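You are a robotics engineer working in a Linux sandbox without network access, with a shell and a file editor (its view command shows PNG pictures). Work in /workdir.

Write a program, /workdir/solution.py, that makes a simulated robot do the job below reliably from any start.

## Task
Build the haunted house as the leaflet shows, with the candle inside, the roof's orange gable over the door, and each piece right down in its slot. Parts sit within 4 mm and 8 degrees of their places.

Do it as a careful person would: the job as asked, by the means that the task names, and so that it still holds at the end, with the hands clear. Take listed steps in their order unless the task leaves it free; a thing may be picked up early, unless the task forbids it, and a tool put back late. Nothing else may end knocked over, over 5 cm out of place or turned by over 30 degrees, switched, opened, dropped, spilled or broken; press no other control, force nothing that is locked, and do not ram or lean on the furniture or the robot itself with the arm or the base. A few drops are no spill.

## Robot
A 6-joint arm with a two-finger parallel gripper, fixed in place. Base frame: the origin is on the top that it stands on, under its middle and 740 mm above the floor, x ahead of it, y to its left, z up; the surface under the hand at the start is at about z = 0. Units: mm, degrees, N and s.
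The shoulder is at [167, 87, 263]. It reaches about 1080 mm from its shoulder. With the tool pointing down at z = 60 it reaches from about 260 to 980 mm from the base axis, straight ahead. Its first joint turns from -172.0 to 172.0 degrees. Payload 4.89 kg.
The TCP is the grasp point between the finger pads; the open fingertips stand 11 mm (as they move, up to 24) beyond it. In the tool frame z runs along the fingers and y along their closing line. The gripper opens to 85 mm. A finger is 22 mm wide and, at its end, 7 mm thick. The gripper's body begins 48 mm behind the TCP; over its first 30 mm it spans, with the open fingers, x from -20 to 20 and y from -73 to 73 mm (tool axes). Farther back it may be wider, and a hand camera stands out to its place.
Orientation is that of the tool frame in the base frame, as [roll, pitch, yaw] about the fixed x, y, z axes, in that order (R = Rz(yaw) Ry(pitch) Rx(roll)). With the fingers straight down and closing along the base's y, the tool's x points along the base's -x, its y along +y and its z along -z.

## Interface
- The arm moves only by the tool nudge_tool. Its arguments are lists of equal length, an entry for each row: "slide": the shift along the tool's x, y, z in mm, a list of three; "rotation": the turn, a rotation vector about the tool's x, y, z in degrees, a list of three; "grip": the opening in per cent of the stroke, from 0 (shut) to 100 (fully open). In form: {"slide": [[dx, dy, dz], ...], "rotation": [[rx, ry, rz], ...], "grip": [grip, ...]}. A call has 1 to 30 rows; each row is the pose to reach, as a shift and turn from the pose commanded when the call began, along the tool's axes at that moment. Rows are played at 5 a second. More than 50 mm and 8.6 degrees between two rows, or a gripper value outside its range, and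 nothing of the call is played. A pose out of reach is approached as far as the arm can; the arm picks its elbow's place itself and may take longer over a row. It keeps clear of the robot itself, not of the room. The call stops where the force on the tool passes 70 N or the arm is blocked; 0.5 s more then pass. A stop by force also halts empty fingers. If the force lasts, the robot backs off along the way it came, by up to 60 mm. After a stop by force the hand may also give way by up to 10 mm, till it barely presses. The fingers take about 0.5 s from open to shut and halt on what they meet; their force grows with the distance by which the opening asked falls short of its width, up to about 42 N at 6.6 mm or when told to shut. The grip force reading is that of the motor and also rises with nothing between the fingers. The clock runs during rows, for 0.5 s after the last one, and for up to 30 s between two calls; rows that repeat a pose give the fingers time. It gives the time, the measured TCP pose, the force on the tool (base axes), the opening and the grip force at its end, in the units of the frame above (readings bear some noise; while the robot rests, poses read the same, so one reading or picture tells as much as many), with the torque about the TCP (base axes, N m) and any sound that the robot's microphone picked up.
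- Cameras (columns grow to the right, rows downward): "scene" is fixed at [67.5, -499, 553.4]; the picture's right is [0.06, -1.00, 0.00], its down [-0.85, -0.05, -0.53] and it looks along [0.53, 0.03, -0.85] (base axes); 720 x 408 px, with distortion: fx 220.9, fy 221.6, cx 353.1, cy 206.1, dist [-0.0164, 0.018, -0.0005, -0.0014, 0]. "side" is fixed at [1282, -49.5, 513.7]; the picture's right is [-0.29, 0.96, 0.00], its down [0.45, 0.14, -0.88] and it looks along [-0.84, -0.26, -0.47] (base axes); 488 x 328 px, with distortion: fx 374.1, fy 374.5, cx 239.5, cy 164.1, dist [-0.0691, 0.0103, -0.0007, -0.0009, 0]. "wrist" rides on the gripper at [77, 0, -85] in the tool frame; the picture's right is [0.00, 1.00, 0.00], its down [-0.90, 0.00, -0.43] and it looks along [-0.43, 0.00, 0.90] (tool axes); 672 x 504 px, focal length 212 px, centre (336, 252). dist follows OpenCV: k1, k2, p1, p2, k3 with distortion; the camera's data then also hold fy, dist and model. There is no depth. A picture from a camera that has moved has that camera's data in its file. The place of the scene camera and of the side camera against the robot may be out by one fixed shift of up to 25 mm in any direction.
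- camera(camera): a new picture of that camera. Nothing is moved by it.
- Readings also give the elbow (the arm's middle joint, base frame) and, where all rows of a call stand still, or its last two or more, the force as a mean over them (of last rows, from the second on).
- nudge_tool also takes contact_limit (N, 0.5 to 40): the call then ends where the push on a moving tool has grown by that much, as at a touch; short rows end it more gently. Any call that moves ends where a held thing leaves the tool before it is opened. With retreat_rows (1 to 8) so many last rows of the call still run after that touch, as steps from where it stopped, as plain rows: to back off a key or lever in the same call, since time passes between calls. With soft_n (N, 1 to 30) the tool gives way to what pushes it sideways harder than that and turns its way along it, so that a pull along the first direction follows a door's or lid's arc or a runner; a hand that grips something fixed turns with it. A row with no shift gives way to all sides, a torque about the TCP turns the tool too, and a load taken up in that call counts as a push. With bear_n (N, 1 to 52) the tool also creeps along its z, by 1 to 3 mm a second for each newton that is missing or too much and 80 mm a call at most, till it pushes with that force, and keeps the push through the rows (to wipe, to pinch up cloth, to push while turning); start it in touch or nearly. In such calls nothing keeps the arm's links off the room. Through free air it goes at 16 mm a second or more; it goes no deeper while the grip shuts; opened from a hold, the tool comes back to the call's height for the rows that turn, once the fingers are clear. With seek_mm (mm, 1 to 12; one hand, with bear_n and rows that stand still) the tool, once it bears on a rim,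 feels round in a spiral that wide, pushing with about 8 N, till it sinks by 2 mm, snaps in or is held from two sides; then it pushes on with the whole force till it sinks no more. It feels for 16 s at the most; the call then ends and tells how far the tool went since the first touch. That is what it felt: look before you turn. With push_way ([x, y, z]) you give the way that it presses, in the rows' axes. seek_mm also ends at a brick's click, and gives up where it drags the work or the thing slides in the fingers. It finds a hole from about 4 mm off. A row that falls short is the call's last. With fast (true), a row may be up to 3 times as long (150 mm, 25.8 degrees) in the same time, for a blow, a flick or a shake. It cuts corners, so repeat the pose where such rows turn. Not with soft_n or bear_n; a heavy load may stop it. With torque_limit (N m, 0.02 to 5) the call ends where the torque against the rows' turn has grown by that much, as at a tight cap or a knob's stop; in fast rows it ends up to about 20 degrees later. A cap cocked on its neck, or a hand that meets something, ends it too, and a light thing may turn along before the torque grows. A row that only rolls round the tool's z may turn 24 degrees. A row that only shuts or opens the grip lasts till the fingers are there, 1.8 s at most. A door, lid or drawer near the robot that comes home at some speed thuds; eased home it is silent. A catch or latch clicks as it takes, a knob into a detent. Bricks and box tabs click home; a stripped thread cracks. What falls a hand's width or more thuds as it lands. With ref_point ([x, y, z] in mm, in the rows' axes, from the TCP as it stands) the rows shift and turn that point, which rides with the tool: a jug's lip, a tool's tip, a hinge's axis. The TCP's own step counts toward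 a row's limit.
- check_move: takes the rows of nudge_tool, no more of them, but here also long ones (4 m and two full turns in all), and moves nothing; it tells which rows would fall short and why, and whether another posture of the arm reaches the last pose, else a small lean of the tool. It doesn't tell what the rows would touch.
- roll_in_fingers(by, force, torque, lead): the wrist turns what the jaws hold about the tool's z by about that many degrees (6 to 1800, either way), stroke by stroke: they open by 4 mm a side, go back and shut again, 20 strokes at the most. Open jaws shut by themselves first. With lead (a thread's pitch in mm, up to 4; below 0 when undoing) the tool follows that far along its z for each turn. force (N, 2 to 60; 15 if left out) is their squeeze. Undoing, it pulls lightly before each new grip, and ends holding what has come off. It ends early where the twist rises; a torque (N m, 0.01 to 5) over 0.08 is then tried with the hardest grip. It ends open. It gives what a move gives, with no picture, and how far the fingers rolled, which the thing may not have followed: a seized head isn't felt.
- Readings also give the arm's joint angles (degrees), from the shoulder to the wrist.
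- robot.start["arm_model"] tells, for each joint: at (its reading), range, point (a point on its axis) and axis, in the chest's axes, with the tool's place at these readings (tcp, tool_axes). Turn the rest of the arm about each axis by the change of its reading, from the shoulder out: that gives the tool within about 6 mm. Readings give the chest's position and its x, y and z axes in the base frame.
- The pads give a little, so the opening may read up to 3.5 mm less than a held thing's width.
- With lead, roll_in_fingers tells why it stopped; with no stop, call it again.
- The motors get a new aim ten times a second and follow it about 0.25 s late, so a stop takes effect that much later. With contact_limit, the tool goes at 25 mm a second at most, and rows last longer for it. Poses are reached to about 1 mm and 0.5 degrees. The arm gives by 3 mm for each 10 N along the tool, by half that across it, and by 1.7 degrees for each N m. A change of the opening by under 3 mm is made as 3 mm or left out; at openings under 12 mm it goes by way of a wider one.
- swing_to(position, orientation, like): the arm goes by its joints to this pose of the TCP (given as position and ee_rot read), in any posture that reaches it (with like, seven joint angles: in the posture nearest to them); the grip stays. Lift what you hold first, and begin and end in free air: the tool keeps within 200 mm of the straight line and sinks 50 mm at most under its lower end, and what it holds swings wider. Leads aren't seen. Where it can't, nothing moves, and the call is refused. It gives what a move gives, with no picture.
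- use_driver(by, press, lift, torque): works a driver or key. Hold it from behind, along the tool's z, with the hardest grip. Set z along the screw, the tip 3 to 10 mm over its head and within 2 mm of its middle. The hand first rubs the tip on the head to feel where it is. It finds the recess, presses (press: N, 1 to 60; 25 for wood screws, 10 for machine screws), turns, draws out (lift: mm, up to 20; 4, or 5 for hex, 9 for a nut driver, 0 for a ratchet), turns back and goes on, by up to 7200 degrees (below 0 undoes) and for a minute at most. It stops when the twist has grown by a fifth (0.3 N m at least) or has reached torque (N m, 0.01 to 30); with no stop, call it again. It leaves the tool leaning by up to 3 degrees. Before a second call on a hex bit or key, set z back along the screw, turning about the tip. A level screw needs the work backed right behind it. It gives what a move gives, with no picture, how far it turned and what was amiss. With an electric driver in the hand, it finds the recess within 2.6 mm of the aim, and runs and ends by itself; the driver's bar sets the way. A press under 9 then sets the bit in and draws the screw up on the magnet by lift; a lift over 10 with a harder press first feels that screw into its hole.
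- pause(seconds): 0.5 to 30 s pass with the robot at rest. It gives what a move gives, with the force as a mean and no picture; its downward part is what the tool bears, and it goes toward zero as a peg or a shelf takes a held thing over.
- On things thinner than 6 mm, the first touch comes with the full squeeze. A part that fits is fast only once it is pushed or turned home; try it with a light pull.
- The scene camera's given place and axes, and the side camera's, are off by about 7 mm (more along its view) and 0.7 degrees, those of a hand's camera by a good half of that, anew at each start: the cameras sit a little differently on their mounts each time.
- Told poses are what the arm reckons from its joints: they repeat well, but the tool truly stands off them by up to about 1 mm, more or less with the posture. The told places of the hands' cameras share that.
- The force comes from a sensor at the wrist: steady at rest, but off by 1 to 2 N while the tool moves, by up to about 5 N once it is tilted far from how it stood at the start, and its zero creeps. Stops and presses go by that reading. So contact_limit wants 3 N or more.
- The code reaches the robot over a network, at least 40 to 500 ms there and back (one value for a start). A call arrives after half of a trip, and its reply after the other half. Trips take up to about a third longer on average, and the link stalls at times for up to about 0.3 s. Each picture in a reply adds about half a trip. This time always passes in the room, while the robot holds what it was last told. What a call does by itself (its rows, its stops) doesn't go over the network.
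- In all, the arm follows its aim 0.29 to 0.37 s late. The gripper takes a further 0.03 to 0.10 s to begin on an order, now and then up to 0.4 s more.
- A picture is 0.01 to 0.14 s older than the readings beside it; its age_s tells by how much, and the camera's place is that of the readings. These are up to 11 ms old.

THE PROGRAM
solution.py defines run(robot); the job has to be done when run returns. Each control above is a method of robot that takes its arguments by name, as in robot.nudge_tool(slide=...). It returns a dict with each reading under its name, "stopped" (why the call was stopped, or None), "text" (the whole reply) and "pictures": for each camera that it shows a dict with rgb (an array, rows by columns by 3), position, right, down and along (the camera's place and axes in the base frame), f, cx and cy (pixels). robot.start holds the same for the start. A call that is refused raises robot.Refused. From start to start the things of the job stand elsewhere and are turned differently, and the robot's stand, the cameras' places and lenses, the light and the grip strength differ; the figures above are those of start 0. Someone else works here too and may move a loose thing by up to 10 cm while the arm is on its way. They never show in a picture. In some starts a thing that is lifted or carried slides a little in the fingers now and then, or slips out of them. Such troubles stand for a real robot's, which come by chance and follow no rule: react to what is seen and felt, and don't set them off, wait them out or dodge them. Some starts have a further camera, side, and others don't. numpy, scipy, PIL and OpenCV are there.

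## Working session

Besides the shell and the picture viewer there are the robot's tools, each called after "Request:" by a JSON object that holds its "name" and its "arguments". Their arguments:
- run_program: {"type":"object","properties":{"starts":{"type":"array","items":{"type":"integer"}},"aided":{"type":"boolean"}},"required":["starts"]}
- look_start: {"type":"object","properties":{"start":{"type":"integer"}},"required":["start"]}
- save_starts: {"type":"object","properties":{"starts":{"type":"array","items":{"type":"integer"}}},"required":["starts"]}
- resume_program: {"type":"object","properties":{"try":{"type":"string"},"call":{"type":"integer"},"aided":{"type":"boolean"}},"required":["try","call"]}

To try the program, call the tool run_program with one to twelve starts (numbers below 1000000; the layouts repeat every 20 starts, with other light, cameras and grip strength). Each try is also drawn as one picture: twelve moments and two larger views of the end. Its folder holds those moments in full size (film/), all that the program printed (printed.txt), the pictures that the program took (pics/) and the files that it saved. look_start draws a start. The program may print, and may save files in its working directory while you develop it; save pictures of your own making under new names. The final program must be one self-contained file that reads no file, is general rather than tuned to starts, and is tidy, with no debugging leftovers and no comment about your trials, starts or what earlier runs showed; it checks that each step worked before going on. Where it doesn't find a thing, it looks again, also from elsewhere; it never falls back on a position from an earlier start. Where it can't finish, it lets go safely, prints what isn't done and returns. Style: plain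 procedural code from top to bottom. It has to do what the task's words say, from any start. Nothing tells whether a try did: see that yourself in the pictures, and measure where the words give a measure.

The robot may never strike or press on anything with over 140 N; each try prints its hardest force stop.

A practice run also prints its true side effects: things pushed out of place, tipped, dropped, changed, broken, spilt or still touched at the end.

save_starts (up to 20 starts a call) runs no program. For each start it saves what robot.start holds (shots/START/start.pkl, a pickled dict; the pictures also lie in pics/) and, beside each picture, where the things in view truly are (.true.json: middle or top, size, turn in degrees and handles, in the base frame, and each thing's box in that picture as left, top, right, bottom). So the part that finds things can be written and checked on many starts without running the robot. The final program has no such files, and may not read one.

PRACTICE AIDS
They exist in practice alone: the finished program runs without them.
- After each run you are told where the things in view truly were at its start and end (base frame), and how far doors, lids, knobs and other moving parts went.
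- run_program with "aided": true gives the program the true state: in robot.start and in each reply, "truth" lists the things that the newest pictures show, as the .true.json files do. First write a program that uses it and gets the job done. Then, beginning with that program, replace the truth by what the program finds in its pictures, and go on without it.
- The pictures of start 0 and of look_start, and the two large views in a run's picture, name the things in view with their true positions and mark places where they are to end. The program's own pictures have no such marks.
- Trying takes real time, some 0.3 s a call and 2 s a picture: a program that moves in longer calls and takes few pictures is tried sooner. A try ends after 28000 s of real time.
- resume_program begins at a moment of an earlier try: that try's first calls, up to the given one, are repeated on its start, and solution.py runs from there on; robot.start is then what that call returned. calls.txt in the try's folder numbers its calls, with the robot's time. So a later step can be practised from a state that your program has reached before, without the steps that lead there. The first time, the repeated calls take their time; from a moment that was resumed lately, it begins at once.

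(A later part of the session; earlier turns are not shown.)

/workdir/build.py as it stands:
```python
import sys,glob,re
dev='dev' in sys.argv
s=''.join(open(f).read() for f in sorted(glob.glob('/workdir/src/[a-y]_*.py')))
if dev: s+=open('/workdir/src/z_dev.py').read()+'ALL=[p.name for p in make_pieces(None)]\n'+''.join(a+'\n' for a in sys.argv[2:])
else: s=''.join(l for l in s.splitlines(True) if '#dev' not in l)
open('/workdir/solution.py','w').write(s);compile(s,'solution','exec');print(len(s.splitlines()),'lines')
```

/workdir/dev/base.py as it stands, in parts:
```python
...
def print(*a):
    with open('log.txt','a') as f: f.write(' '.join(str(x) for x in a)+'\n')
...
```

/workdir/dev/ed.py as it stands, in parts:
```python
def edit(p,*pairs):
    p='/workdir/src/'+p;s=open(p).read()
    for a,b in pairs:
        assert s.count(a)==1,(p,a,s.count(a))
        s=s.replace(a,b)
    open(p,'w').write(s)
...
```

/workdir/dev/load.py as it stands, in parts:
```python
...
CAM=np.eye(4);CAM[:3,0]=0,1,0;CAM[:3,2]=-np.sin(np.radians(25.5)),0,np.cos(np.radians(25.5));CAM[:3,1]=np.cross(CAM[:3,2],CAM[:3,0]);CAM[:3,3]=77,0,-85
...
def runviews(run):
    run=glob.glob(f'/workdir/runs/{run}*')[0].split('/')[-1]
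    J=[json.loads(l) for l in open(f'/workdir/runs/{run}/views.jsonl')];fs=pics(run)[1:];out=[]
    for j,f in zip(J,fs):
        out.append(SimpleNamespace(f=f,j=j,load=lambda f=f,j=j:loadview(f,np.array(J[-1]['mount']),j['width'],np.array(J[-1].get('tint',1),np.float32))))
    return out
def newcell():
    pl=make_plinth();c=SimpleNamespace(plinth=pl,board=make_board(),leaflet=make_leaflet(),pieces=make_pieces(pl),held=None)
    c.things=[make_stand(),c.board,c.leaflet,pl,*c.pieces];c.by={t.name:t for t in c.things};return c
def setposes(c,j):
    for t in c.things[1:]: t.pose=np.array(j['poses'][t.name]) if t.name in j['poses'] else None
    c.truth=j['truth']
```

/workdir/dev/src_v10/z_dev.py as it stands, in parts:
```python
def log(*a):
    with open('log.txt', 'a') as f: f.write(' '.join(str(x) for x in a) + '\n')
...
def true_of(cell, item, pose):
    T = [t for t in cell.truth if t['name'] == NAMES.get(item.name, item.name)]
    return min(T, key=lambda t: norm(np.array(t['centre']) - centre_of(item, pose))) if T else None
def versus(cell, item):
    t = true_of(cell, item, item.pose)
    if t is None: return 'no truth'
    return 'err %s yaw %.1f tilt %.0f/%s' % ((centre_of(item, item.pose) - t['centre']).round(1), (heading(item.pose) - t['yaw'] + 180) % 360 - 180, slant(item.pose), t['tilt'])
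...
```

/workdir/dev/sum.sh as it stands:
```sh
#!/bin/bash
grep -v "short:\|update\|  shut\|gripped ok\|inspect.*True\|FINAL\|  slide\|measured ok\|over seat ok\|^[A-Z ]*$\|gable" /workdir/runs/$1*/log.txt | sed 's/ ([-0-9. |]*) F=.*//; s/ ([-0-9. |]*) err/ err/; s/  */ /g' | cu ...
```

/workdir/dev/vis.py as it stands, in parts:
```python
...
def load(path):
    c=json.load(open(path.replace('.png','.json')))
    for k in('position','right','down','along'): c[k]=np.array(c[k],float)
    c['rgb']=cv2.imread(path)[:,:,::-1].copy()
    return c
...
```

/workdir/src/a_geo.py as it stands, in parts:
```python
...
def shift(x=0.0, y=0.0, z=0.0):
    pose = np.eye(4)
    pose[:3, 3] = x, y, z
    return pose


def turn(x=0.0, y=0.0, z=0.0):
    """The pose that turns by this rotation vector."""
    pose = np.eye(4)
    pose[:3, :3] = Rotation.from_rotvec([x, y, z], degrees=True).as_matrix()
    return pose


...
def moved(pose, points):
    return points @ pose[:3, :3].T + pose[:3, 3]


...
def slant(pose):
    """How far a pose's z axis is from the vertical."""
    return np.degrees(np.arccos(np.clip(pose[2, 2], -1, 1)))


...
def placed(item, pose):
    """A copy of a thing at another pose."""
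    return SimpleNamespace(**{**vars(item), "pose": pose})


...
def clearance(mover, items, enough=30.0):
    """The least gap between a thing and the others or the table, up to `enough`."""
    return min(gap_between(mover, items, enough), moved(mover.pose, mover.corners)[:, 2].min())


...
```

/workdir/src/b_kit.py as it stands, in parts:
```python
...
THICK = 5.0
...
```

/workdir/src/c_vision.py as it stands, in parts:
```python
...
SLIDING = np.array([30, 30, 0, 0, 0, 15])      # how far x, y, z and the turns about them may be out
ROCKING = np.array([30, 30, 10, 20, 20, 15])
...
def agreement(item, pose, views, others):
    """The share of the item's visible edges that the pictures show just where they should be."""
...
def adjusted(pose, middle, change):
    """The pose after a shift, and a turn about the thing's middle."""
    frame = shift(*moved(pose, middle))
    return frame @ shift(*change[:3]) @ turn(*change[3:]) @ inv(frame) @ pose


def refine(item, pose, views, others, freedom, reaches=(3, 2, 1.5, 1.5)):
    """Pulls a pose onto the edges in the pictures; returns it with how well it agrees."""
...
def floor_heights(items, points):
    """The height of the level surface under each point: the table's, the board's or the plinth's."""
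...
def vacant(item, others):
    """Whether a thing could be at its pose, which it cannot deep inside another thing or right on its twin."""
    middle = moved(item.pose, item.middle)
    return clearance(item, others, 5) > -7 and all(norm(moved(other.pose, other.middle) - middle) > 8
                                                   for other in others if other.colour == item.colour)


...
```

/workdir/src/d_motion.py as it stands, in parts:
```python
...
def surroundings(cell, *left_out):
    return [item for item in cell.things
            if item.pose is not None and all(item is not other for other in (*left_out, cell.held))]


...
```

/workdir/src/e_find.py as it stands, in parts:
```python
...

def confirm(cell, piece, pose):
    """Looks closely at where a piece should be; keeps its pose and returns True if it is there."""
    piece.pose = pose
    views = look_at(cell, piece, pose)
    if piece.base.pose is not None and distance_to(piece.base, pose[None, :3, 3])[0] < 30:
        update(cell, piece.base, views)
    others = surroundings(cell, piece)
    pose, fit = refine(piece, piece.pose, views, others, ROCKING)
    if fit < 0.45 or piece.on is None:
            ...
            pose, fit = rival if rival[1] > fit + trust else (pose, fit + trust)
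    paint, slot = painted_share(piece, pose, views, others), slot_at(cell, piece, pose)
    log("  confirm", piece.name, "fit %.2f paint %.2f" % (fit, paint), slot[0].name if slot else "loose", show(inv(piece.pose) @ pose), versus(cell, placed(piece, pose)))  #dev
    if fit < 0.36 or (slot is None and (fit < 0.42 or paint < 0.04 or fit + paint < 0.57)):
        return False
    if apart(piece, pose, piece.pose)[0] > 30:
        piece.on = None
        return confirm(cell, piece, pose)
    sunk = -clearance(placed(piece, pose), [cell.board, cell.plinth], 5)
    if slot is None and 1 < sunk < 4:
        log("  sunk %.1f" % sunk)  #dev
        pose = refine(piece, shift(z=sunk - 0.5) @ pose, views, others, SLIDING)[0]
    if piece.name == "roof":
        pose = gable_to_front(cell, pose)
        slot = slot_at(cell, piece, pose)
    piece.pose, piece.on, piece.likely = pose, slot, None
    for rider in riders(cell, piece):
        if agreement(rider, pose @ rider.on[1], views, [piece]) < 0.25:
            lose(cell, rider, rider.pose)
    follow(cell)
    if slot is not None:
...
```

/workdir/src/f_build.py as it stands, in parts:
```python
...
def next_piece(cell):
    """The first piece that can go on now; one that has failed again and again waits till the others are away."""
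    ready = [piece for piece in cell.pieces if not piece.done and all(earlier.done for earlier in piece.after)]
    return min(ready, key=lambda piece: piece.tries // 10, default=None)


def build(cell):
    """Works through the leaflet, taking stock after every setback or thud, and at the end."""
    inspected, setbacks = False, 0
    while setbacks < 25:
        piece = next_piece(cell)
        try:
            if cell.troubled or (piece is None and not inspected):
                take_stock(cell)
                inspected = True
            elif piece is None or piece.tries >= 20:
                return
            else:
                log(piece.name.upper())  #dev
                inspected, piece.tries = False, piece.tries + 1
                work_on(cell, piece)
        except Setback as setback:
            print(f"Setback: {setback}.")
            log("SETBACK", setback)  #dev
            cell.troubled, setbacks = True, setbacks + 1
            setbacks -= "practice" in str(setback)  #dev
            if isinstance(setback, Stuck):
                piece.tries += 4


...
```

Request:
{"name": "run_program", "arguments": {"starts": [266,272,274,279,283,282], "aided": true}}

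```text
start 266: the program ran to its end; ended at 1724 s after 918 calls; force stops 0; side effects: none; picture: runs/038_start266/film.png
truly, at the start (base frame, mm): house plinth middle [490.0, -254.0, 15.0], turned 180.0 degrees; door wall middle [705.0, -389.0, 80.0], turned 180.0 degrees; window wall middle [850.0, -389.0, 80.0], turned 180.0 degrees; side wall middle [705.0, -304.0, 45.0], turned 180.0 degrees; side wall middle [850.0, -304.0, 45.0], turned 180.0 degrees; flameless candle middle [710.0, -98.0, 29.0], turned 41.0 degrees; house roof middle [255.0, -359.0, 52.0], turned 180.0 degrees; chimney middle [733.0, -192.0, 29.0], turned 35.0 degrees; wooden bat middle [285.0, -214.0, 33.0], turned 180.0 degrees; tree trunk middle [115.0, -384.0, 55.0], turned 180.0 degrees; tree crown middle [115.0, -294.0, 68.0], turned -180.0 degrees; picket fence middle [680.0, -224.0, 33.0], turned 180.0 degrees; picket fence middle [775.0, -224.0, 33.0], turned 180.0 degrees; gravestone middle [865.0, -224.0, 33.0], turned 180.0 degrees; wooden ghost middle [190.0, -214.0, 40.0], turned 180.0 degrees; house board middle [490.0, -274.0, 9.0], turned 180.0 degrees
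truly, at the end (base frame, mm): house plinth middle [490.0, -254.0, 15.0], turned -180.0 degrees; door wall middle [530.0, -241.0, 86.0], turned 0.0 degrees; window wall middle [530.0, -318.0, 86.0], turned 180.0 degrees; side wall middle [487.0, -279.0, 63.0], turned 90.0 degrees; side wall middle [573.0, -280.0, 63.0], turned 90.0 degrees; flameless candle middle [531.0, -280.0, 38.0], turned 96.0 degrees; house roof middle [530.0, -280.0, 130.0], turned -180.0 degrees; chimney middle [530.0, -316.0, 189.0], turned 0.0 degrees; wooden bat middle [530.0, -240.0, 191.0], turned 0.0 degrees; tree trunk middle [411.0, -290.0, 61.0], turned 180.0 degrees; tree crown middle [410.0, -290.0, 86.0], turned 90.0 degrees; picket fence middle [482.0, -186.0, 39.0], turned 0.0 degrees; picket fence middle [578.0, -187.0, 39.0], turned -180.0 degrees; gravestone middle [390.0, -188.0, 39.0], turned 180.0 degrees; wooden ghost middle [430.0, -221.0, 46.0], turned -180.0 degrees; house board middle [490.0, -274.0, 9.0], turned -180.0 degrees
Setback: the candle slipped out of the fingers (practice).
Setback: the door wall slipped out of the fingers (practice).
Setback: the bat slipped out of the fingers (practice).
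Setback: the chimney slipped out of the fingers (practice).
Setback: the crown slipped out of the fingers (practice).
Setback: the ghost slipped out of the fingers (practice).
The house is built.

start 272: the program ran to its end; ended at 1603 s after 1000 calls; force stops 0; side effects: none; picture: runs/038_start272/film.png
truly, at the start (base frame, mm): house plinth middle [455.0, 25.0, 15.0], turned -135.0 degrees; door wall middle [703.0, 82.0, 80.0], turned -135.0 degrees; window wall middle [805.0, 185.0, 80.0], turned -135.0 degrees; side wall middle [643.0, 142.0, 45.0], turned -135.0 degrees; side wall middle [745.0, 245.0, 45.0], turned -135.0 degrees; flameless candle middle [439.0, 223.0, 30.0], turned 178.0 degrees; house roof middle [343.0, -224.0, 52.0], turned -45.0 degrees; chimney middle [632.0, 313.0, 29.0], turned 107.0 degrees; wooden bat middle [282.0, -91.0, 33.0], turned -135.0 degrees; tree trunk middle [282.0, -332.0, 55.0], turned -135.0 degrees; tree crown middle [218.0, -268.0, 68.0], turned -135.0 degrees; picket fence middle [569.0, 181.0, 33.0], turned -135.0 degrees; picket fence middle [636.0, 248.0, 33.0], turned -135.0 degrees; gravestone middle [699.0, 312.0, 33.0], turned -135.0 degrees; wooden ghost middle [215.0, -158.0, 40.0], turned -135.0 degrees; house board middle [470.0, 11.0, 9.0], turned -135.0 degrees
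truly, at the end (base frame, mm): house plinth middle [456.0, 25.0, 15.0], turned -135.0 degrees; door wall middle [476.0, 62.0, 86.0], turned 45.0 degrees; window wall middle [529.0, 8.0, 86.0], turned -135.0 degrees; side wall middle [472.0, 4.0, 63.0], turned 135.0 degrees; side wall middle [533.0, 65.0, 63.0], turned 135.0 degrees; flameless candle middle [502.0, 35.0, 38.0], turned 84.0 degrees; house roof middle [503.0, 35.0, 130.0], turned -135.0 degrees; chimney middle [528.0, 9.0, 189.0], turned 44.0 degrees; wooden bat middle [474.0, 63.0, 191.0], turned -136.0 degrees; tree trunk middle [425.0, -56.0, 61.0], turned -135.0 degrees; tree crown middle [425.0, -56.0, 86.0], turned 135.0 degrees; picket fence middle [403.0, 67.0, 39.0], turned 45.0 degrees; picket fence middle [471.0, 135.0, 39.0], turned -136.0 degrees; gravestone middle [339.0, 1.0, 39.0], turned -135.0 degrees; wooden ghost middle [390.0, 6.0, 46.0], turned -135.0 degrees; house board middle [470.0, 11.0, 9.0], turned -135.0 degrees
Setback: the candle slipped out of the fingers (practice).
Setback: the door wall slipped out of the fingers (practice).
Setback: the bat slipped out of the fingers (practice).
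Setback: the chimney slipped out of the fingers (practice).
Setback: the crown slipped out of the fingers (practice).
Setback: the ghost slipped out of the fingers (practice).
The house is built.

start 274: the program ran to its end; ended at 1985 s after 1256 calls; force stops 0; side effects: none; picture: runs/038_start274/film.png
truly, at the start (base frame, mm): house plinth middle [490.0, -254.0, 15.0], turned 180.0 degrees; door wall middle [705.0, -389.0, 80.0], turned 180.0 degrees; window wall middle [850.0, -389.0, 80.0], turned 180.0 degrees; side wall middle [705.0, -304.0, 45.0], turned 180.0 degrees; side wall middle [850.0, -304.0, 45.0], turned 180.0 degrees; flameless candle middle [713.0, -100.0, 29.0], turned -180.0 degrees; house roof middle [255.0, -359.0, 52.0], turned 180.0 degrees; chimney middle [867.0, -181.0, 29.0], turned 160.0 degrees; wooden bat middle [285.0, -214.0, 33.0], turned 180.0 degrees; tree trunk middle [115.0, -384.0, 55.0], turned 180.0 degrees; tree crown middle [115.0, -294.0, 68.0], turned -180.0 degrees; picket fence middle [680.0, -224.0, 33.0], turned 180.0 degrees; picket fence middle [775.0, -224.0, 33.0], turned 180.0 degrees; gravestone middle [865.0, -224.0, 33.0], turned 180.0 degrees; wooden ghost middle [190.0, -214.0, 40.0], turned 180.0 degrees
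truly, at the end (base frame, mm): house plinth middle [490.0, -255.0, 15.0], turned 180.0 degrees; door wall middle [530.0, -242.0, 86.0], turned 180.0 degrees; window wall middle [530.0, -318.0, 86.0], turned 180.0 degrees; side wall middle [487.0, -280.0, 63.0], turned 90.0 degrees; side wall middle [573.0, -280.0, 63.0], turned 90.0 degrees; flameless candle middle [531.0, -279.0, 38.0], turned 162.0 degrees; house roof middle [530.0, -280.0, 130.0], turned 180.0 degrees; chimney middle [530.0, -316.0, 189.0], turned -1.0 degrees; wooden bat middle [530.0, -240.0, 191.0], turned 0.0 degrees; tree trunk middle [411.0, -290.0, 61.0], turned 180.0 degrees; tree crown middle [411.0, -290.0, 86.0], turned -90.0 degrees; picket fence middle [482.0, -187.0, 39.0], turned 0.0 degrees; picket fence middle [578.0, -187.0, 39.0], turned 180.0 degrees; gravestone middle [391.0, -189.0, 39.0], turned -180.0 degrees; wooden ghost middle [430.0, -221.0, 46.0], turned 180.0 degrees; house board middle [490.0, -274.0, 9.0], turned 180.0 degrees
Setback: the candle slipped out of the fingers (practice).
Setback: the door wall slipped out of the fingers (practice).
Setback: the door wall would not go down into its place.
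Setback: the bat slipped out of the fingers (practice).
Setback: the fingers did not get the bat.
Setback: the fingers did not get the bat.
Setback: the chimney slipped out of the fingers (practice).
Setback: the crown slipped out of the fingers (practice).
Setback: the ghost slipped out of the fingers (practice).
The house is built.

start 279: the program ran to its end; ended at 1979 s after 1169 calls; force stops 0; side effects: none; picture: runs/038_start279/film.png
truly, at the start (base frame, mm): house plinth middle [490.0, -254.0, 15.0], turned 180.0 degrees; door wall middle [705.0, -389.0, 80.0], turned 180.0 degrees; window wall middle [850.0, -389.0, 80.0], turned 180.0 degrees; side wall middle [705.0, -304.0, 45.0], turned 180.0 degrees; side wall middle [850.0, -304.0, 45.0], turned 180.0 degrees; flameless candle middle [689.0, -99.0, 29.0], turned 71.0 degrees; house roof middle [255.0, -359.0, 52.0], turned 180.0 degrees; chimney middle [849.0, -178.0, 29.0], turned 127.0 degrees; wooden bat middle [285.0, -214.0, 33.0], turned 180.0 degrees; tree trunk middle [115.0, -384.0, 55.0], turned 180.0 degrees; tree crown middle [115.0, -294.0, 68.0], turned -180.0 degrees; picket fence middle [680.0, -224.0, 33.0], turned 180.0 degrees; picket fence middle [775.0, -224.0, 33.0], turned 180.0 degrees; gravestone middle [865.0, -224.0, 33.0], turned 180.0 degrees; wooden ghost middle [190.0, -214.0, 40.0], turned 180.0 degrees; house board middle [490.0, -274.0, 9.0], turned 180.0 degrees
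truly, at the end (base frame, mm): house plinth middle [490.0, -255.0, 15.0], turned 180.0 degrees; door wall middle [530.0, -242.0, 86.0], turned 0.0 degrees; window wall middle [529.0, -318.0, 86.0], turned 0.0 degrees; side wall middle [487.0, -280.0, 63.0], turned 90.0 degrees; side wall middle [573.0, -280.0, 63.0], turned 90.0 degrees; flameless candle middle [530.0, -279.0, 38.0], turned 81.0 degrees; house roof middle [530.0, -280.0, 130.0], turned 180.0 degrees; chimney middle [529.0, -316.0, 189.0], turned -180.0 degrees; wooden bat middle [530.0, -241.0, 191.0], turned 180.0 degrees; tree trunk middle [411.0, -290.0, 61.0], turned 180.0 degrees; tree crown middle [411.0, -290.0, 86.0], turned -90.0 degrees; picket fence middle [482.0, -187.0, 39.0], turned 0.0 degrees; picket fence middle [578.0, -187.0, 39.0], turned 180.0 degrees; gravestone middle [390.0, -189.0, 39.0], turned -180.0 degrees; wooden ghost middle [430.0, -221.0, 46.0], turned 180.0 degrees; house board middle [490.0, -274.0, 9.0], turned 180.0 degrees
Setback: the candle slipped out of the fingers (practice).
Setback: the door wall slipped out of the fingers (practice).
Setback: the fingers met something near the window wall.
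Setback: the window wall would not go down into its place.
Setback: the bat slipped out of the fingers (practice).
Setback: the chimney slipped out of the fingers (practice).
Setback: the crown slipped out of the fingers (practice).
Setback: the ghost slipped out of the fingers (practice).
The house is built.

start 283: the program ran to its end; ended at 1586 s after 911 calls; force stops 0; side effects: none; picture: runs/038_start283/film.png
truly, at the start (base frame, mm): house plinth middle [440.0, -304.0, 15.0], turned -180.0 degrees; door wall middle [655.0, -439.0, 80.0], turned 180.0 degrees; window wall middle [800.0, -439.0, 80.0], turned -180.0 degrees; side wall middle [655.0, -354.0, 45.0], turned 180.0 degrees; side wall middle [800.0, -354.0, 45.0], turned 180.0 degrees; flameless candle middle [490.0, -183.0, 32.0], turned -155.0 degrees; house roof middle [205.0, -409.0, 52.0], turned 180.0 degrees; chimney middle [737.0, -124.0, 23.0], turned -116.0 degrees; wooden bat middle [235.0, -264.0, 33.0], turned 180.0 degrees; tree trunk middle [65.0, -434.0, 55.0], turned 180.0 degrees; tree crown middle [65.0, -344.0, 68.0], turned -180.0 degrees; picket fence middle [630.0, -274.0, 33.0], turned 180.0 degrees; picket fence middle [725.0, -274.0, 33.0], turned 180.0 degrees; gravestone middle [815.0, -274.0, 33.0], turned 180.0 degrees; wooden ghost middle [140.0, -264.0, 40.0], turned 180.0 degrees; house board middle [440.0, -324.0, 9.0], turned 180.0 degrees
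truly, at the end (base frame, mm): house plinth middle [440.0, -304.0, 15.0], turned 180.0 degrees; door wall middle [480.0, -292.0, 86.0], turned 180.0 degrees; window wall middle [480.0, -368.0, 86.0], turned 180.0 degrees; side wall middle [437.0, -330.0, 63.0], turned 90.0 degrees; side wall middle [523.0, -330.0, 63.0], turned 90.0 degrees; flameless candle middle [480.0, -330.0, 38.0], turned 140.0 degrees; house roof middle [480.0, -330.0, 130.0], turned 180.0 degrees; chimney middle [479.0, -367.0, 189.0], turned 180.0 degrees; wooden bat middle [480.0, -290.0, 191.0], turned 180.0 degrees; tree trunk middle [361.0, -340.0, 61.0], turned 180.0 degrees; tree crown middle [361.0, -340.0, 86.0], turned 90.0 degrees; picket fence middle [432.0, -237.0, 39.0], turned 0.0 degrees; picket fence middle [528.0, -237.0, 39.0], turned -180.0 degrees; gravestone middle [340.0, -238.0, 39.0], turned 179.0 degrees; wooden ghost middle [380.0, -270.0, 46.0], turned -180.0 degrees; house board middle [440.0, -324.0, 9.0], turned 180.0 degrees
Setback: the candle slipped out of the fingers (practice).
Setback: the door wall slipped out of the fingers (practice).
Setback: the bat slipped out of the fingers (practice).
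Setback: the chimney slipped out of the fingers (practice).
Setback: the crown slipped out of the fingers (practice).
Setback: the ghost slipped out of the fingers (practice).
The house is built.

start 282: the program ran to its end; ended at 2828 s after 1770 calls; force stops 0; side effects: none; picture: runs/038_start282/film.png
truly, at the start (base frame, mm): house plinth middle [491.0, 61.0, 15.0], turned -135.0 degrees; door wall middle [738.0, 117.0, 80.0], turned -135.0 degrees; window wall middle [841.0, 220.0, 80.0], turned -135.0 degrees; side wall middle [678.0, 177.0, 45.0], turned -135.0 degrees; side wall middle [781.0, 280.0, 45.0], turned -135.0 degrees; flameless candle middle [536.0, 298.0, 32.0], turned -101.0 degrees; house roof middle [399.0, -180.0, 52.0], turned -135.0 degrees; chimney middle [748.0, 467.0, 11.0], turned -36.0 degrees; wooden bat middle [317.0, -56.0, 33.0], turned -135.0 degrees; tree trunk middle [317.0, -296.0, 55.0], turned -135.0 degrees; tree crown middle [254.0, -233.0, 68.0], turned -135.0 degrees; picket fence middle [604.0, 216.0, 33.0], turned -135.0 degrees; picket fence middle [671.0, 284.0, 33.0], turned -135.0 degrees; gravestone middle [735.0, 347.0, 33.0], turned -135.0 degrees; wooden ghost middle [250.0, -123.0, 40.0], turned -135.0 degrees; house board middle [505.0, 47.0, 9.0], turned -135.0 degrees
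truly, at the end (base frame, mm): house plinth middle [494.0, 61.0, 15.0], turned -134.0 degrees; door wall middle [513.0, 98.0, 86.0], turned -134.0 degrees; window wall middle [567.0, 45.0, 86.0], turned -134.0 degrees; side wall middle [510.0, 41.0, 63.0], turned 136.0 degrees; side wall middle [570.0, 103.0, 63.0], turned 136.0 degrees; flameless candle middle [540.0, 72.0, 38.0], turned -38.0 degrees; house roof middle [540.0, 72.0, 130.0], turned -134.0 degrees; chimney middle [566.0, 46.0, 189.0], turned -134.0 degrees; wooden bat middle [402.0, -70.0, 9.0], turned -112.0 degrees; tree trunk middle [464.0, -21.0, 61.0], turned -134.0 degrees; tree crown middle [464.0, -21.0, 86.0], turned 136.0 degrees; picket fence middle [440.0, 102.0, 39.0], turned -134.0 degrees; picket fence middle [506.0, 171.0, 39.0], turned -134.0 degrees; gravestone middle [377.0, 34.0, 39.0], turned -134.0 degrees; wooden ghost middle [428.0, 41.0, 46.0], turned -134.0 degrees; house board middle [506.0, 46.0, 9.0], turned -135.0 degrees
Setback: the candle slipped out of the fingers (practice).
Setback: the candle was not found.
Setback: the candle is not in the fingers as it should be.
Setback: the candle slipped out of the fingers.
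Setback: the candle is no longer where it was.
Setback: the crown slipped out of the fingers (practice).
Setback: the ghost slipped out of the fingers (practice).
Setback: the fingers did not get the ghost.
Setback: the ghost slipped out of the fingers.
Setback: the arm was stopped on its way.
Setback: the door wall slipped out of the fingers (practice).
Setback: the bat slipped out of the fingers (practice).
Setback: the bat slipped out of the fingers.
Setback: no grip reaches the bat.
Setback: no grip reaches the bat.
Setback: the chimney slipped out of the fingers (practice).
Setback: no grip reaches the bat.
Setback: the fingers did not get the bat.
Not done: bat.
```

```bash
cd /workdir; dev/sum.sh 038_start282 175 > /tmp/s.txt; sed -n 8,52p /tmp/s.txt | grep -v "^ load\|hover"; echo ...; grep -B7 -A1 "arm was stopped" /tmp/s.txt; echo ...; grep -A40 "DROPPED bat" /tmp/s.txt | grep "bat\|stopped\|gap" | head -24; tail -8 /tmp/s.txt
```

```text
 confirm candle fit 0.74 paint 0.82 loose err [ 0.9 0.6 -0.3] yaw 148.7 tilt 1/0
 plan candle tested 4 2 [(12, 9, 2, 'seat', 'w36', 'lean 1 0', 'room 8.0 5.5')]
DROPPED candle from K [-40. 26. 76.]
SETBACK the candle slipped out of the fingers (practice)
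 search candle 17 [538. 71. 0.] []
 search candle 23 [538. 71. 0.] []
 search candle 26 [577. -24. 0.] []
 search candle 29 [415. 139. 0.] []
 search candle 32 [740. 223. 0.] [0.4]
 confirm candle fit 0.38 paint 0.78 loose err [-2. 3.1 -4.4] yaw -161.0 tilt 87/58
 search candle 37 [252. 19. 0.] []
 search candle 40 [599. 365. 0.] [0.37, 0.36]
 confirm candle fit 0.40 paint 0.87 loose err [-0.2 10.1 -3.5] yaw 122.1 tilt 126/58
 search candle 45 [ 344. -172. 0.] [0.63, 0.64, 0.62, 0.63]
 confirm candle fit 0.21 paint 0.69 loose err [-8.8 -7.5 5.3] yaw -54.4 tilt 73/58
 search candle 50 [351. 344. 0.] []
 search candle 53 [860. 372. 0.] [0.67]
 confirm candle fit 0.27 paint 0.83 loose err [ 0.2 -0.9 2.2] yaw -160.0 tilt 108/58
SETBACK the candle was not found
 search candle 58 [538. 71. 0.] []
 search candle 64 [538. 71. 0.] [0.34]
 confirm candle fit 0.46 paint 0.82 loose err [-0.1 3.1 8.6] yaw -79.5 tilt 43/58
 plan candle tested 118 13 [(12, 97, 11, 'table', 'w36', 'lean 3 45', 'room 8.0 3.6'), (11, 2, 3, 'seat', 'w36', 'lean 0 0', 'room 8.0 5.5')]
SETBACK the candle is not in the fingers as it should be
 confirm candle fit 0.33 paint 0.84 loose err [1.6 0.9 5.9] yaw -58.5 tilt 44/55
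 search candle 76 [528. 70. 0.] [0.77]
 confirm candle fit 0.76 paint 0.84 loose err [1.2 0.4 0.6] yaw -68.0 tilt 54/55
 plan candle tested 70 4 [(12, 85, 6, 'table', 'w36', 'lean 9 45', 'room 2.1 3.6'), (6, 15, 1, 'seat', 'w36', 'lean 0 0', 'room 8.0 5.5')]
 stopped F=[-0.6, 0.4, -0.3] w=24.1 g=0 STOP stopped in row 5: the held thing left the tool; the commanded pose is now the measured one
SETBACK the candle slipped out of the fingers
 search candle 83 [504. 90. 0.] []
 search candle 89 [504. 90. 0.] []
 search candle 92 [415. 139. 0.] []
 search candle 95 [577. -24. 0.] [0.3]
 search candle 98 [252. 19. 0.] []
 search candle 101 [740. 223. 0.] []
 search candle 104 [599. 365. 0.] [0.36, 0.35, 0.34, 0.35]
 confirm candle fit 0.48 paint 0.79 loose err [4.7 1.1 7.5] yaw 178.3 tilt 53/59
 plan candle tested 4 2 [(12, 13, 1, 'seat', 'w36', 'lean 53 0', 'room 7.6 5.5')]
...
 gripped SLID d=[-0.3 -1.1 2.2] tilt 91/90 w=41.0 fit 0.49
 load ghost 0.4
 over seat SLID d=[-0.1 -0.3 2.4] tilt 0/2 w=41.0
 measured SLID d=[-0.1 -0.3 2.4] tilt 0/2 w=41.0
12.9  stopped F=[-1.0, -0.5, -1.0] w=29.2 g=0 STOP stopped in row 3: the held thing left the tool; the commanded pose is now the measured one
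SETBACK the ghost slipped out of the fingers
 stopped F=[-1.3, -0.1, -0.9] w=85.3 g=0 STOP stopped in row 16: the arm was blocked (arm near the robot's body); the commanded pose is now the measured one
SETBACK the arm was stopped on its way
 search ghost 180 [ 250. -122. 0.] [0.6, 0.59, 0.6, 0.6]
...
DROPPED bat from K [207. -44. 159.]
SETBACK the bat slipped out of the fingers (practice)
 search bat 270 [319. -57. 0.] [0.5, 0.5, 0.5, 0.5]
 confirm bat fit 0.46 paint 0.69 loose err [ 0.5 -0.2 -0. ] yaw 0.1 tilt 107/106
 confirm bat fit 0.48 paint 0.65 loose err [ 0.8 -0.2 0.5] yaw -0.2 tilt 105/106
 plan bat tested 247 8 [(20, 641, 4, 'table', 'w69', 'lean 15 30', 'room 7.7 4.0'), (4, 671, 0, 'seat', 'w69', 'lean 45 45', 'room 4.0 8.0')]
 hover bat 0.47 (0.1 0.2 0.9 | -0.0 -0.0 0.0)
 load bat 1.0
0.8  confirm bat fit 0.52 paint 0.66 loose err [ 0.8 0.5 -1.4] yaw -0.8 tilt 94/90
 plan bat tested 319 7 [(20, 457, 4, 'table', 'w11', 'lean 5 0', 'room 3.2 4.0'), (4, 671, 0, 'seat', 'w69', 'lean 45 45', 'room 4.0 8.0')]
 hover bat 0.51 (-0.2 0.0 0.1 | -0.0 -0.0 0.0)
 load bat 0.0
0.5  confirm bat fit 0.58 paint 0.66 loose err [-0.3 1.4 -0.5] yaw -0.5 tilt 93/90
 plan bat tested 34 2 [(20, 647, 0, 'seat', 'w69', 'lean 48 45', 'room 3.8 8.0')]
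 hover bat 0.51 (-0.1 -0.1 -1.0 | 0.0 0.0 -0.0)
 load bat 0.0
10.9 SETBACK the bat slipped out of the fingers
 search bat 293 [512. 100. 0.] [0.61, 0.5, 0.51, 0.5]
 confirm bat fit 0.55 paint 0.73 loose err [ 0.4 0.1 -2.9] yaw -1.5 tilt 100/90
 confirm bat fit 0.64 paint 0.67 loose err [ 0.7 -0.3 -3.8] yaw -0.8 tilt 100/90
SETBACK no grip reaches the bat
 confirm bat fit 0.53 paint 0.72 loose err [ 0.2 0.1 -3.4] yaw -1.5 tilt 98/90
SETBACK no grip reaches the bat
1.1  confirm chimney fit 0.68 paint 0.78 roof err [ 0.9 0.1 -1.1] yaw 178.9 tilt 0/0
 confirm bat fit 0.60 paint 0.68 loose err [ 0.6 -0.1 -3.1] yaw -1.4 tilt 101/90
SETBACK no grip reaches the bat
 confirm bat fit 0.57 paint 0.71 loose err [ 0.4 0.3 -2.4] yaw -0.7 tilt 99/90
 sunk 3.0
 plan bat tested 351 4 [(20, 524, 10, 'table', 'w15', 'lean 11 0', 'room 2.7 4.0'), (10, 671, 0, 'seat', 'w69', 'lean 45 45', 'room 4.0 8.0')]
 hover bat 0.41 (-0.5 0.1 0.4 | 0.0 0.0 0.0)
SETBACK the fingers did not get the bat
```

```bash
cd /workdir; export OMP_NUM_THREADS=1 OPENBLAS_NUM_THREADS=1; cat > /tmp/e6.py <<'E'
exec(open('dev/ed.py').read())
edit('e_find.py',
("""    sunk = -clearance(placed(piece, pose), [cell.board, cell.plinth], 5)
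    if slot is None and 1 < sunk < 4:
        log("  sunk %.1f" % sunk)  #dev
        pose = refine(piece, shift(z=sunk - 0.5) @ pose, views, others, SLIDING)[0]
""","""    if slot is None:
        pose = settled(cell, piece, pose, views)
        log("  settled", versus(cell, placed(piece, pose)))  #dev
"""),
("""def confirm(cell, piece, pose):""","""def settled(cell, piece, pose, views):
    \"\"\"A loose piece's pose, made level if the pictures allow that it lies flat, and not sunk into the floor.\"\"\"
    others = surroundings(cell, piece)
    if piece.flat and abs(pose[2, 1]) > 0.96:
        tilt = np.degrees(np.cross(pose[:3, 1] * np.sign(pose[2, 1]), [0, 0, 1]))
        level, middle = adjusted(pose, piece.middle, [0, 0, 0, *tilt]), moved(pose, piece.middle)
        level = shift(z=floor_heights(others, middle[None])[0] + THICK / 2 - middle[2]) @ level
        level, fit = refine(piece, level, views, others, SLIDING)
        if fit > agreement(piece, pose, views, others) - 0.06 and clearance(placed(piece, level), others, 3) > -1.5:
            return level
    sunk = -clearance(placed(piece, pose), [cell.board, cell.plinth], 5)
    return refine(piece, shift(z=sunk - 0.5) @ pose, views, others, SLIDING)[0] if 1 < sunk < 4 else pose


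def confirm(cell, piece, pose):"""))
edit('c_vision.py',
("""    middle = moved(item.pose, item.middle)
    return clearance(item, others, 5) > -7 and all(norm(moved(other.pose, other.middle) - middle) > 8
                                                   for other in others if other.colour == item.colour)
""","""    middle, socket = moved(item.pose, item.middle), 3 * (item.name == "candle")
    twins = [moved(other.pose, other.middle) for other in others if other.colour == item.colour]
    return clearance(item, others, 5) > -7 - socket and all(norm(twin - middle) > 8 for twin in twins)
"""))
edit('f_build.py',("piece.tries // 10","piece.tries // 15"),("piece.tries >= 20","piece.tries >= 30"),("setbacks < 25","setbacks < 35"))
E
python /tmp/e6.py; cat > dev/settle_test.py <<'E'
exec(open('dev/load.py').read())
c=newcell();seen=set()
for run in sys.argv[1:]:
    V=runviews(run)
    for a,b in zip(V,V[1:]):
        if a.j['held'] or not b.j['truth']: continue
        setposes(c,b.j)
        for p in c.pieces:
            if not p.flat or p.pose is None or abs(p.pose[2,1])<0.95 or a.j['poses'].get(p.name)!=b.j['poses'][p.name]: continue
            m=moved(p.pose,p.middle)
            if any(norm(moved(inv(np.array(v.j['tool'])@CAM@turn(x=0)),m)[0])>4 or not 225<norm(moved(inv(np.array(v.j['tool'])@CAM),m))<320 for v in (a,b)): continue
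            t=true_of(c,p,p.pose);key=(run,p.name,tuple(t['centre']))
            if key in seen: continue
            seen.add(key)
            views=[a.load(),b.load()];o=surroundings(c,p);pose,fit=refine(p,p.pose,views,o,ROCKING);new=settled(c,p,pose,views)
            e=lambda P:'z %+.1f tilt %+.0f'%(moved(P,p.middle)[2]-t['centre'][2],abs(slant(P)-90)-abs(t['tilt']-90))
            print(run[:3],run[-3:],p.name[:6],'true',t['tilt'],'fit %.2f>%.2f'%(fit,agreement(p,new,views,o)),e(pose),'|',e(new),'LEVEL' if abs(new[2,1])>0.9999 else '',flush=True)
E
(python dev/settle_test.py 038_start282 038_start274 035_start240 038_start266 > /tmp/a.txt 2>&1 & python dev/settle_test.py 037_start265 037_start249 038_start279 038_start283 > /tmp/b.txt 2>&1; wait); cat /tmp/a.txt /tmp/b.txt | awk '{k=$NF=="LEVEL"; print}' | grep -v "z [+-]0.[0-9] tilt [+-][01] | z [+-]0.[0-9] tilt [+-][01] " | cut -c1-100; cat /tmp/a.txt /tmp/b.txt | wc -l
```

```text
038 282 crown true 90 fit 0.71>0.67 z -1.1 tilt +1 | z -0.5 tilt +0 LEVEL
038 282 ghost true 90 fit 0.24>0.33 z +1.7 tilt +1 | z -0.5 tilt +0 LEVEL
038 282 bat true 90 fit 0.51>0.50 z -1.4 tilt +4 | z -0.5 tilt +0 LEVEL
038 282 bat true 90 fit 0.57>0.55 z -0.5 tilt +3 | z -0.5 tilt +0 LEVEL
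038 282 bat true 90 fit 0.54>0.48 z -2.9 tilt +10 | z -0.5 tilt +0 LEVEL
038 274 bat true 90 fit 0.15>0.15 z -1.2 tilt +21 | z -1.2 tilt +21 
038 274 bat true 90 fit 0.11>0.14 z +0.4 tilt +11 | z -0.5 tilt +0 LEVEL
035 240 graves true 90 fit 0.24>0.24 z -8.1 tilt +5 | z -8.1 tilt +5 
035 240 right  true 90 fit 0.73>0.71 z -1.0 tilt +2 | z -0.5 tilt +0 LEVEL
035 240 right  true 90 fit 0.78>0.77 z -1.0 tilt +0 | z -0.5 tilt +0 LEVEL
035 240 graves true 90 fit 0.19>0.19 z -0.6 tilt +13 | z -0.6 tilt +13 
035 240 graves true 90 fit 0.20>0.17 z +1.8 tilt +12 | z -0.5 tilt +0 LEVEL
035 240 graves true 90 fit 0.78>0.75 z -1.3 tilt +2 | z -0.5 tilt +0 LEVEL
035 240 graves true 90 fit 0.80>0.79 z -0.4 tilt +2 | z -0.5 tilt +0 LEVEL
037 265 left w true 88 fit 0.82>0.80 z +0.2 tilt +2 | z +0.8 tilt +2 
037 265 left w true 87 fit 0.84>0.81 z +0.2 tilt +1 | z +1.0 tilt +1 
037 249 trunk true 90 fit 0.57>0.61 z -1.5 tilt +0 | z -0.5 tilt +0 LEVEL
037 249 trunk true 90 fit 0.64>0.63 z -2.0 tilt +0 | z -0.5 tilt +0 LEVEL
037 249 left f true 90 fit 0.09>0.09 z +1.1 tilt +11 | z -0.5 tilt +0 LEVEL
038 279 door w true 90 fit 0.83>0.83 z -1.2 tilt +0 | z -0.5 tilt +0 LEVEL
47
```

```bash
cd /workdir && python build.py && wc -l solution.py && awk 'length>120' solution.py | head && python -c "import ast;ast.parse(open('solution.py').read())" && grep -n "#dev\|DROPS\|truth\|open(" solution.py | head; ls runs | tail -20
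```

```text
1693 lines
1693 solution.py
036_start300
036_start302
036_start303
036_start305
036_start312
036_start318
036_start327
036_start331
037_start241
037_start242
037_start249
037_start252
037_start264
037_start265
038_start266
038_start272
038_start274
038_start279
038_start282
038_start283
```

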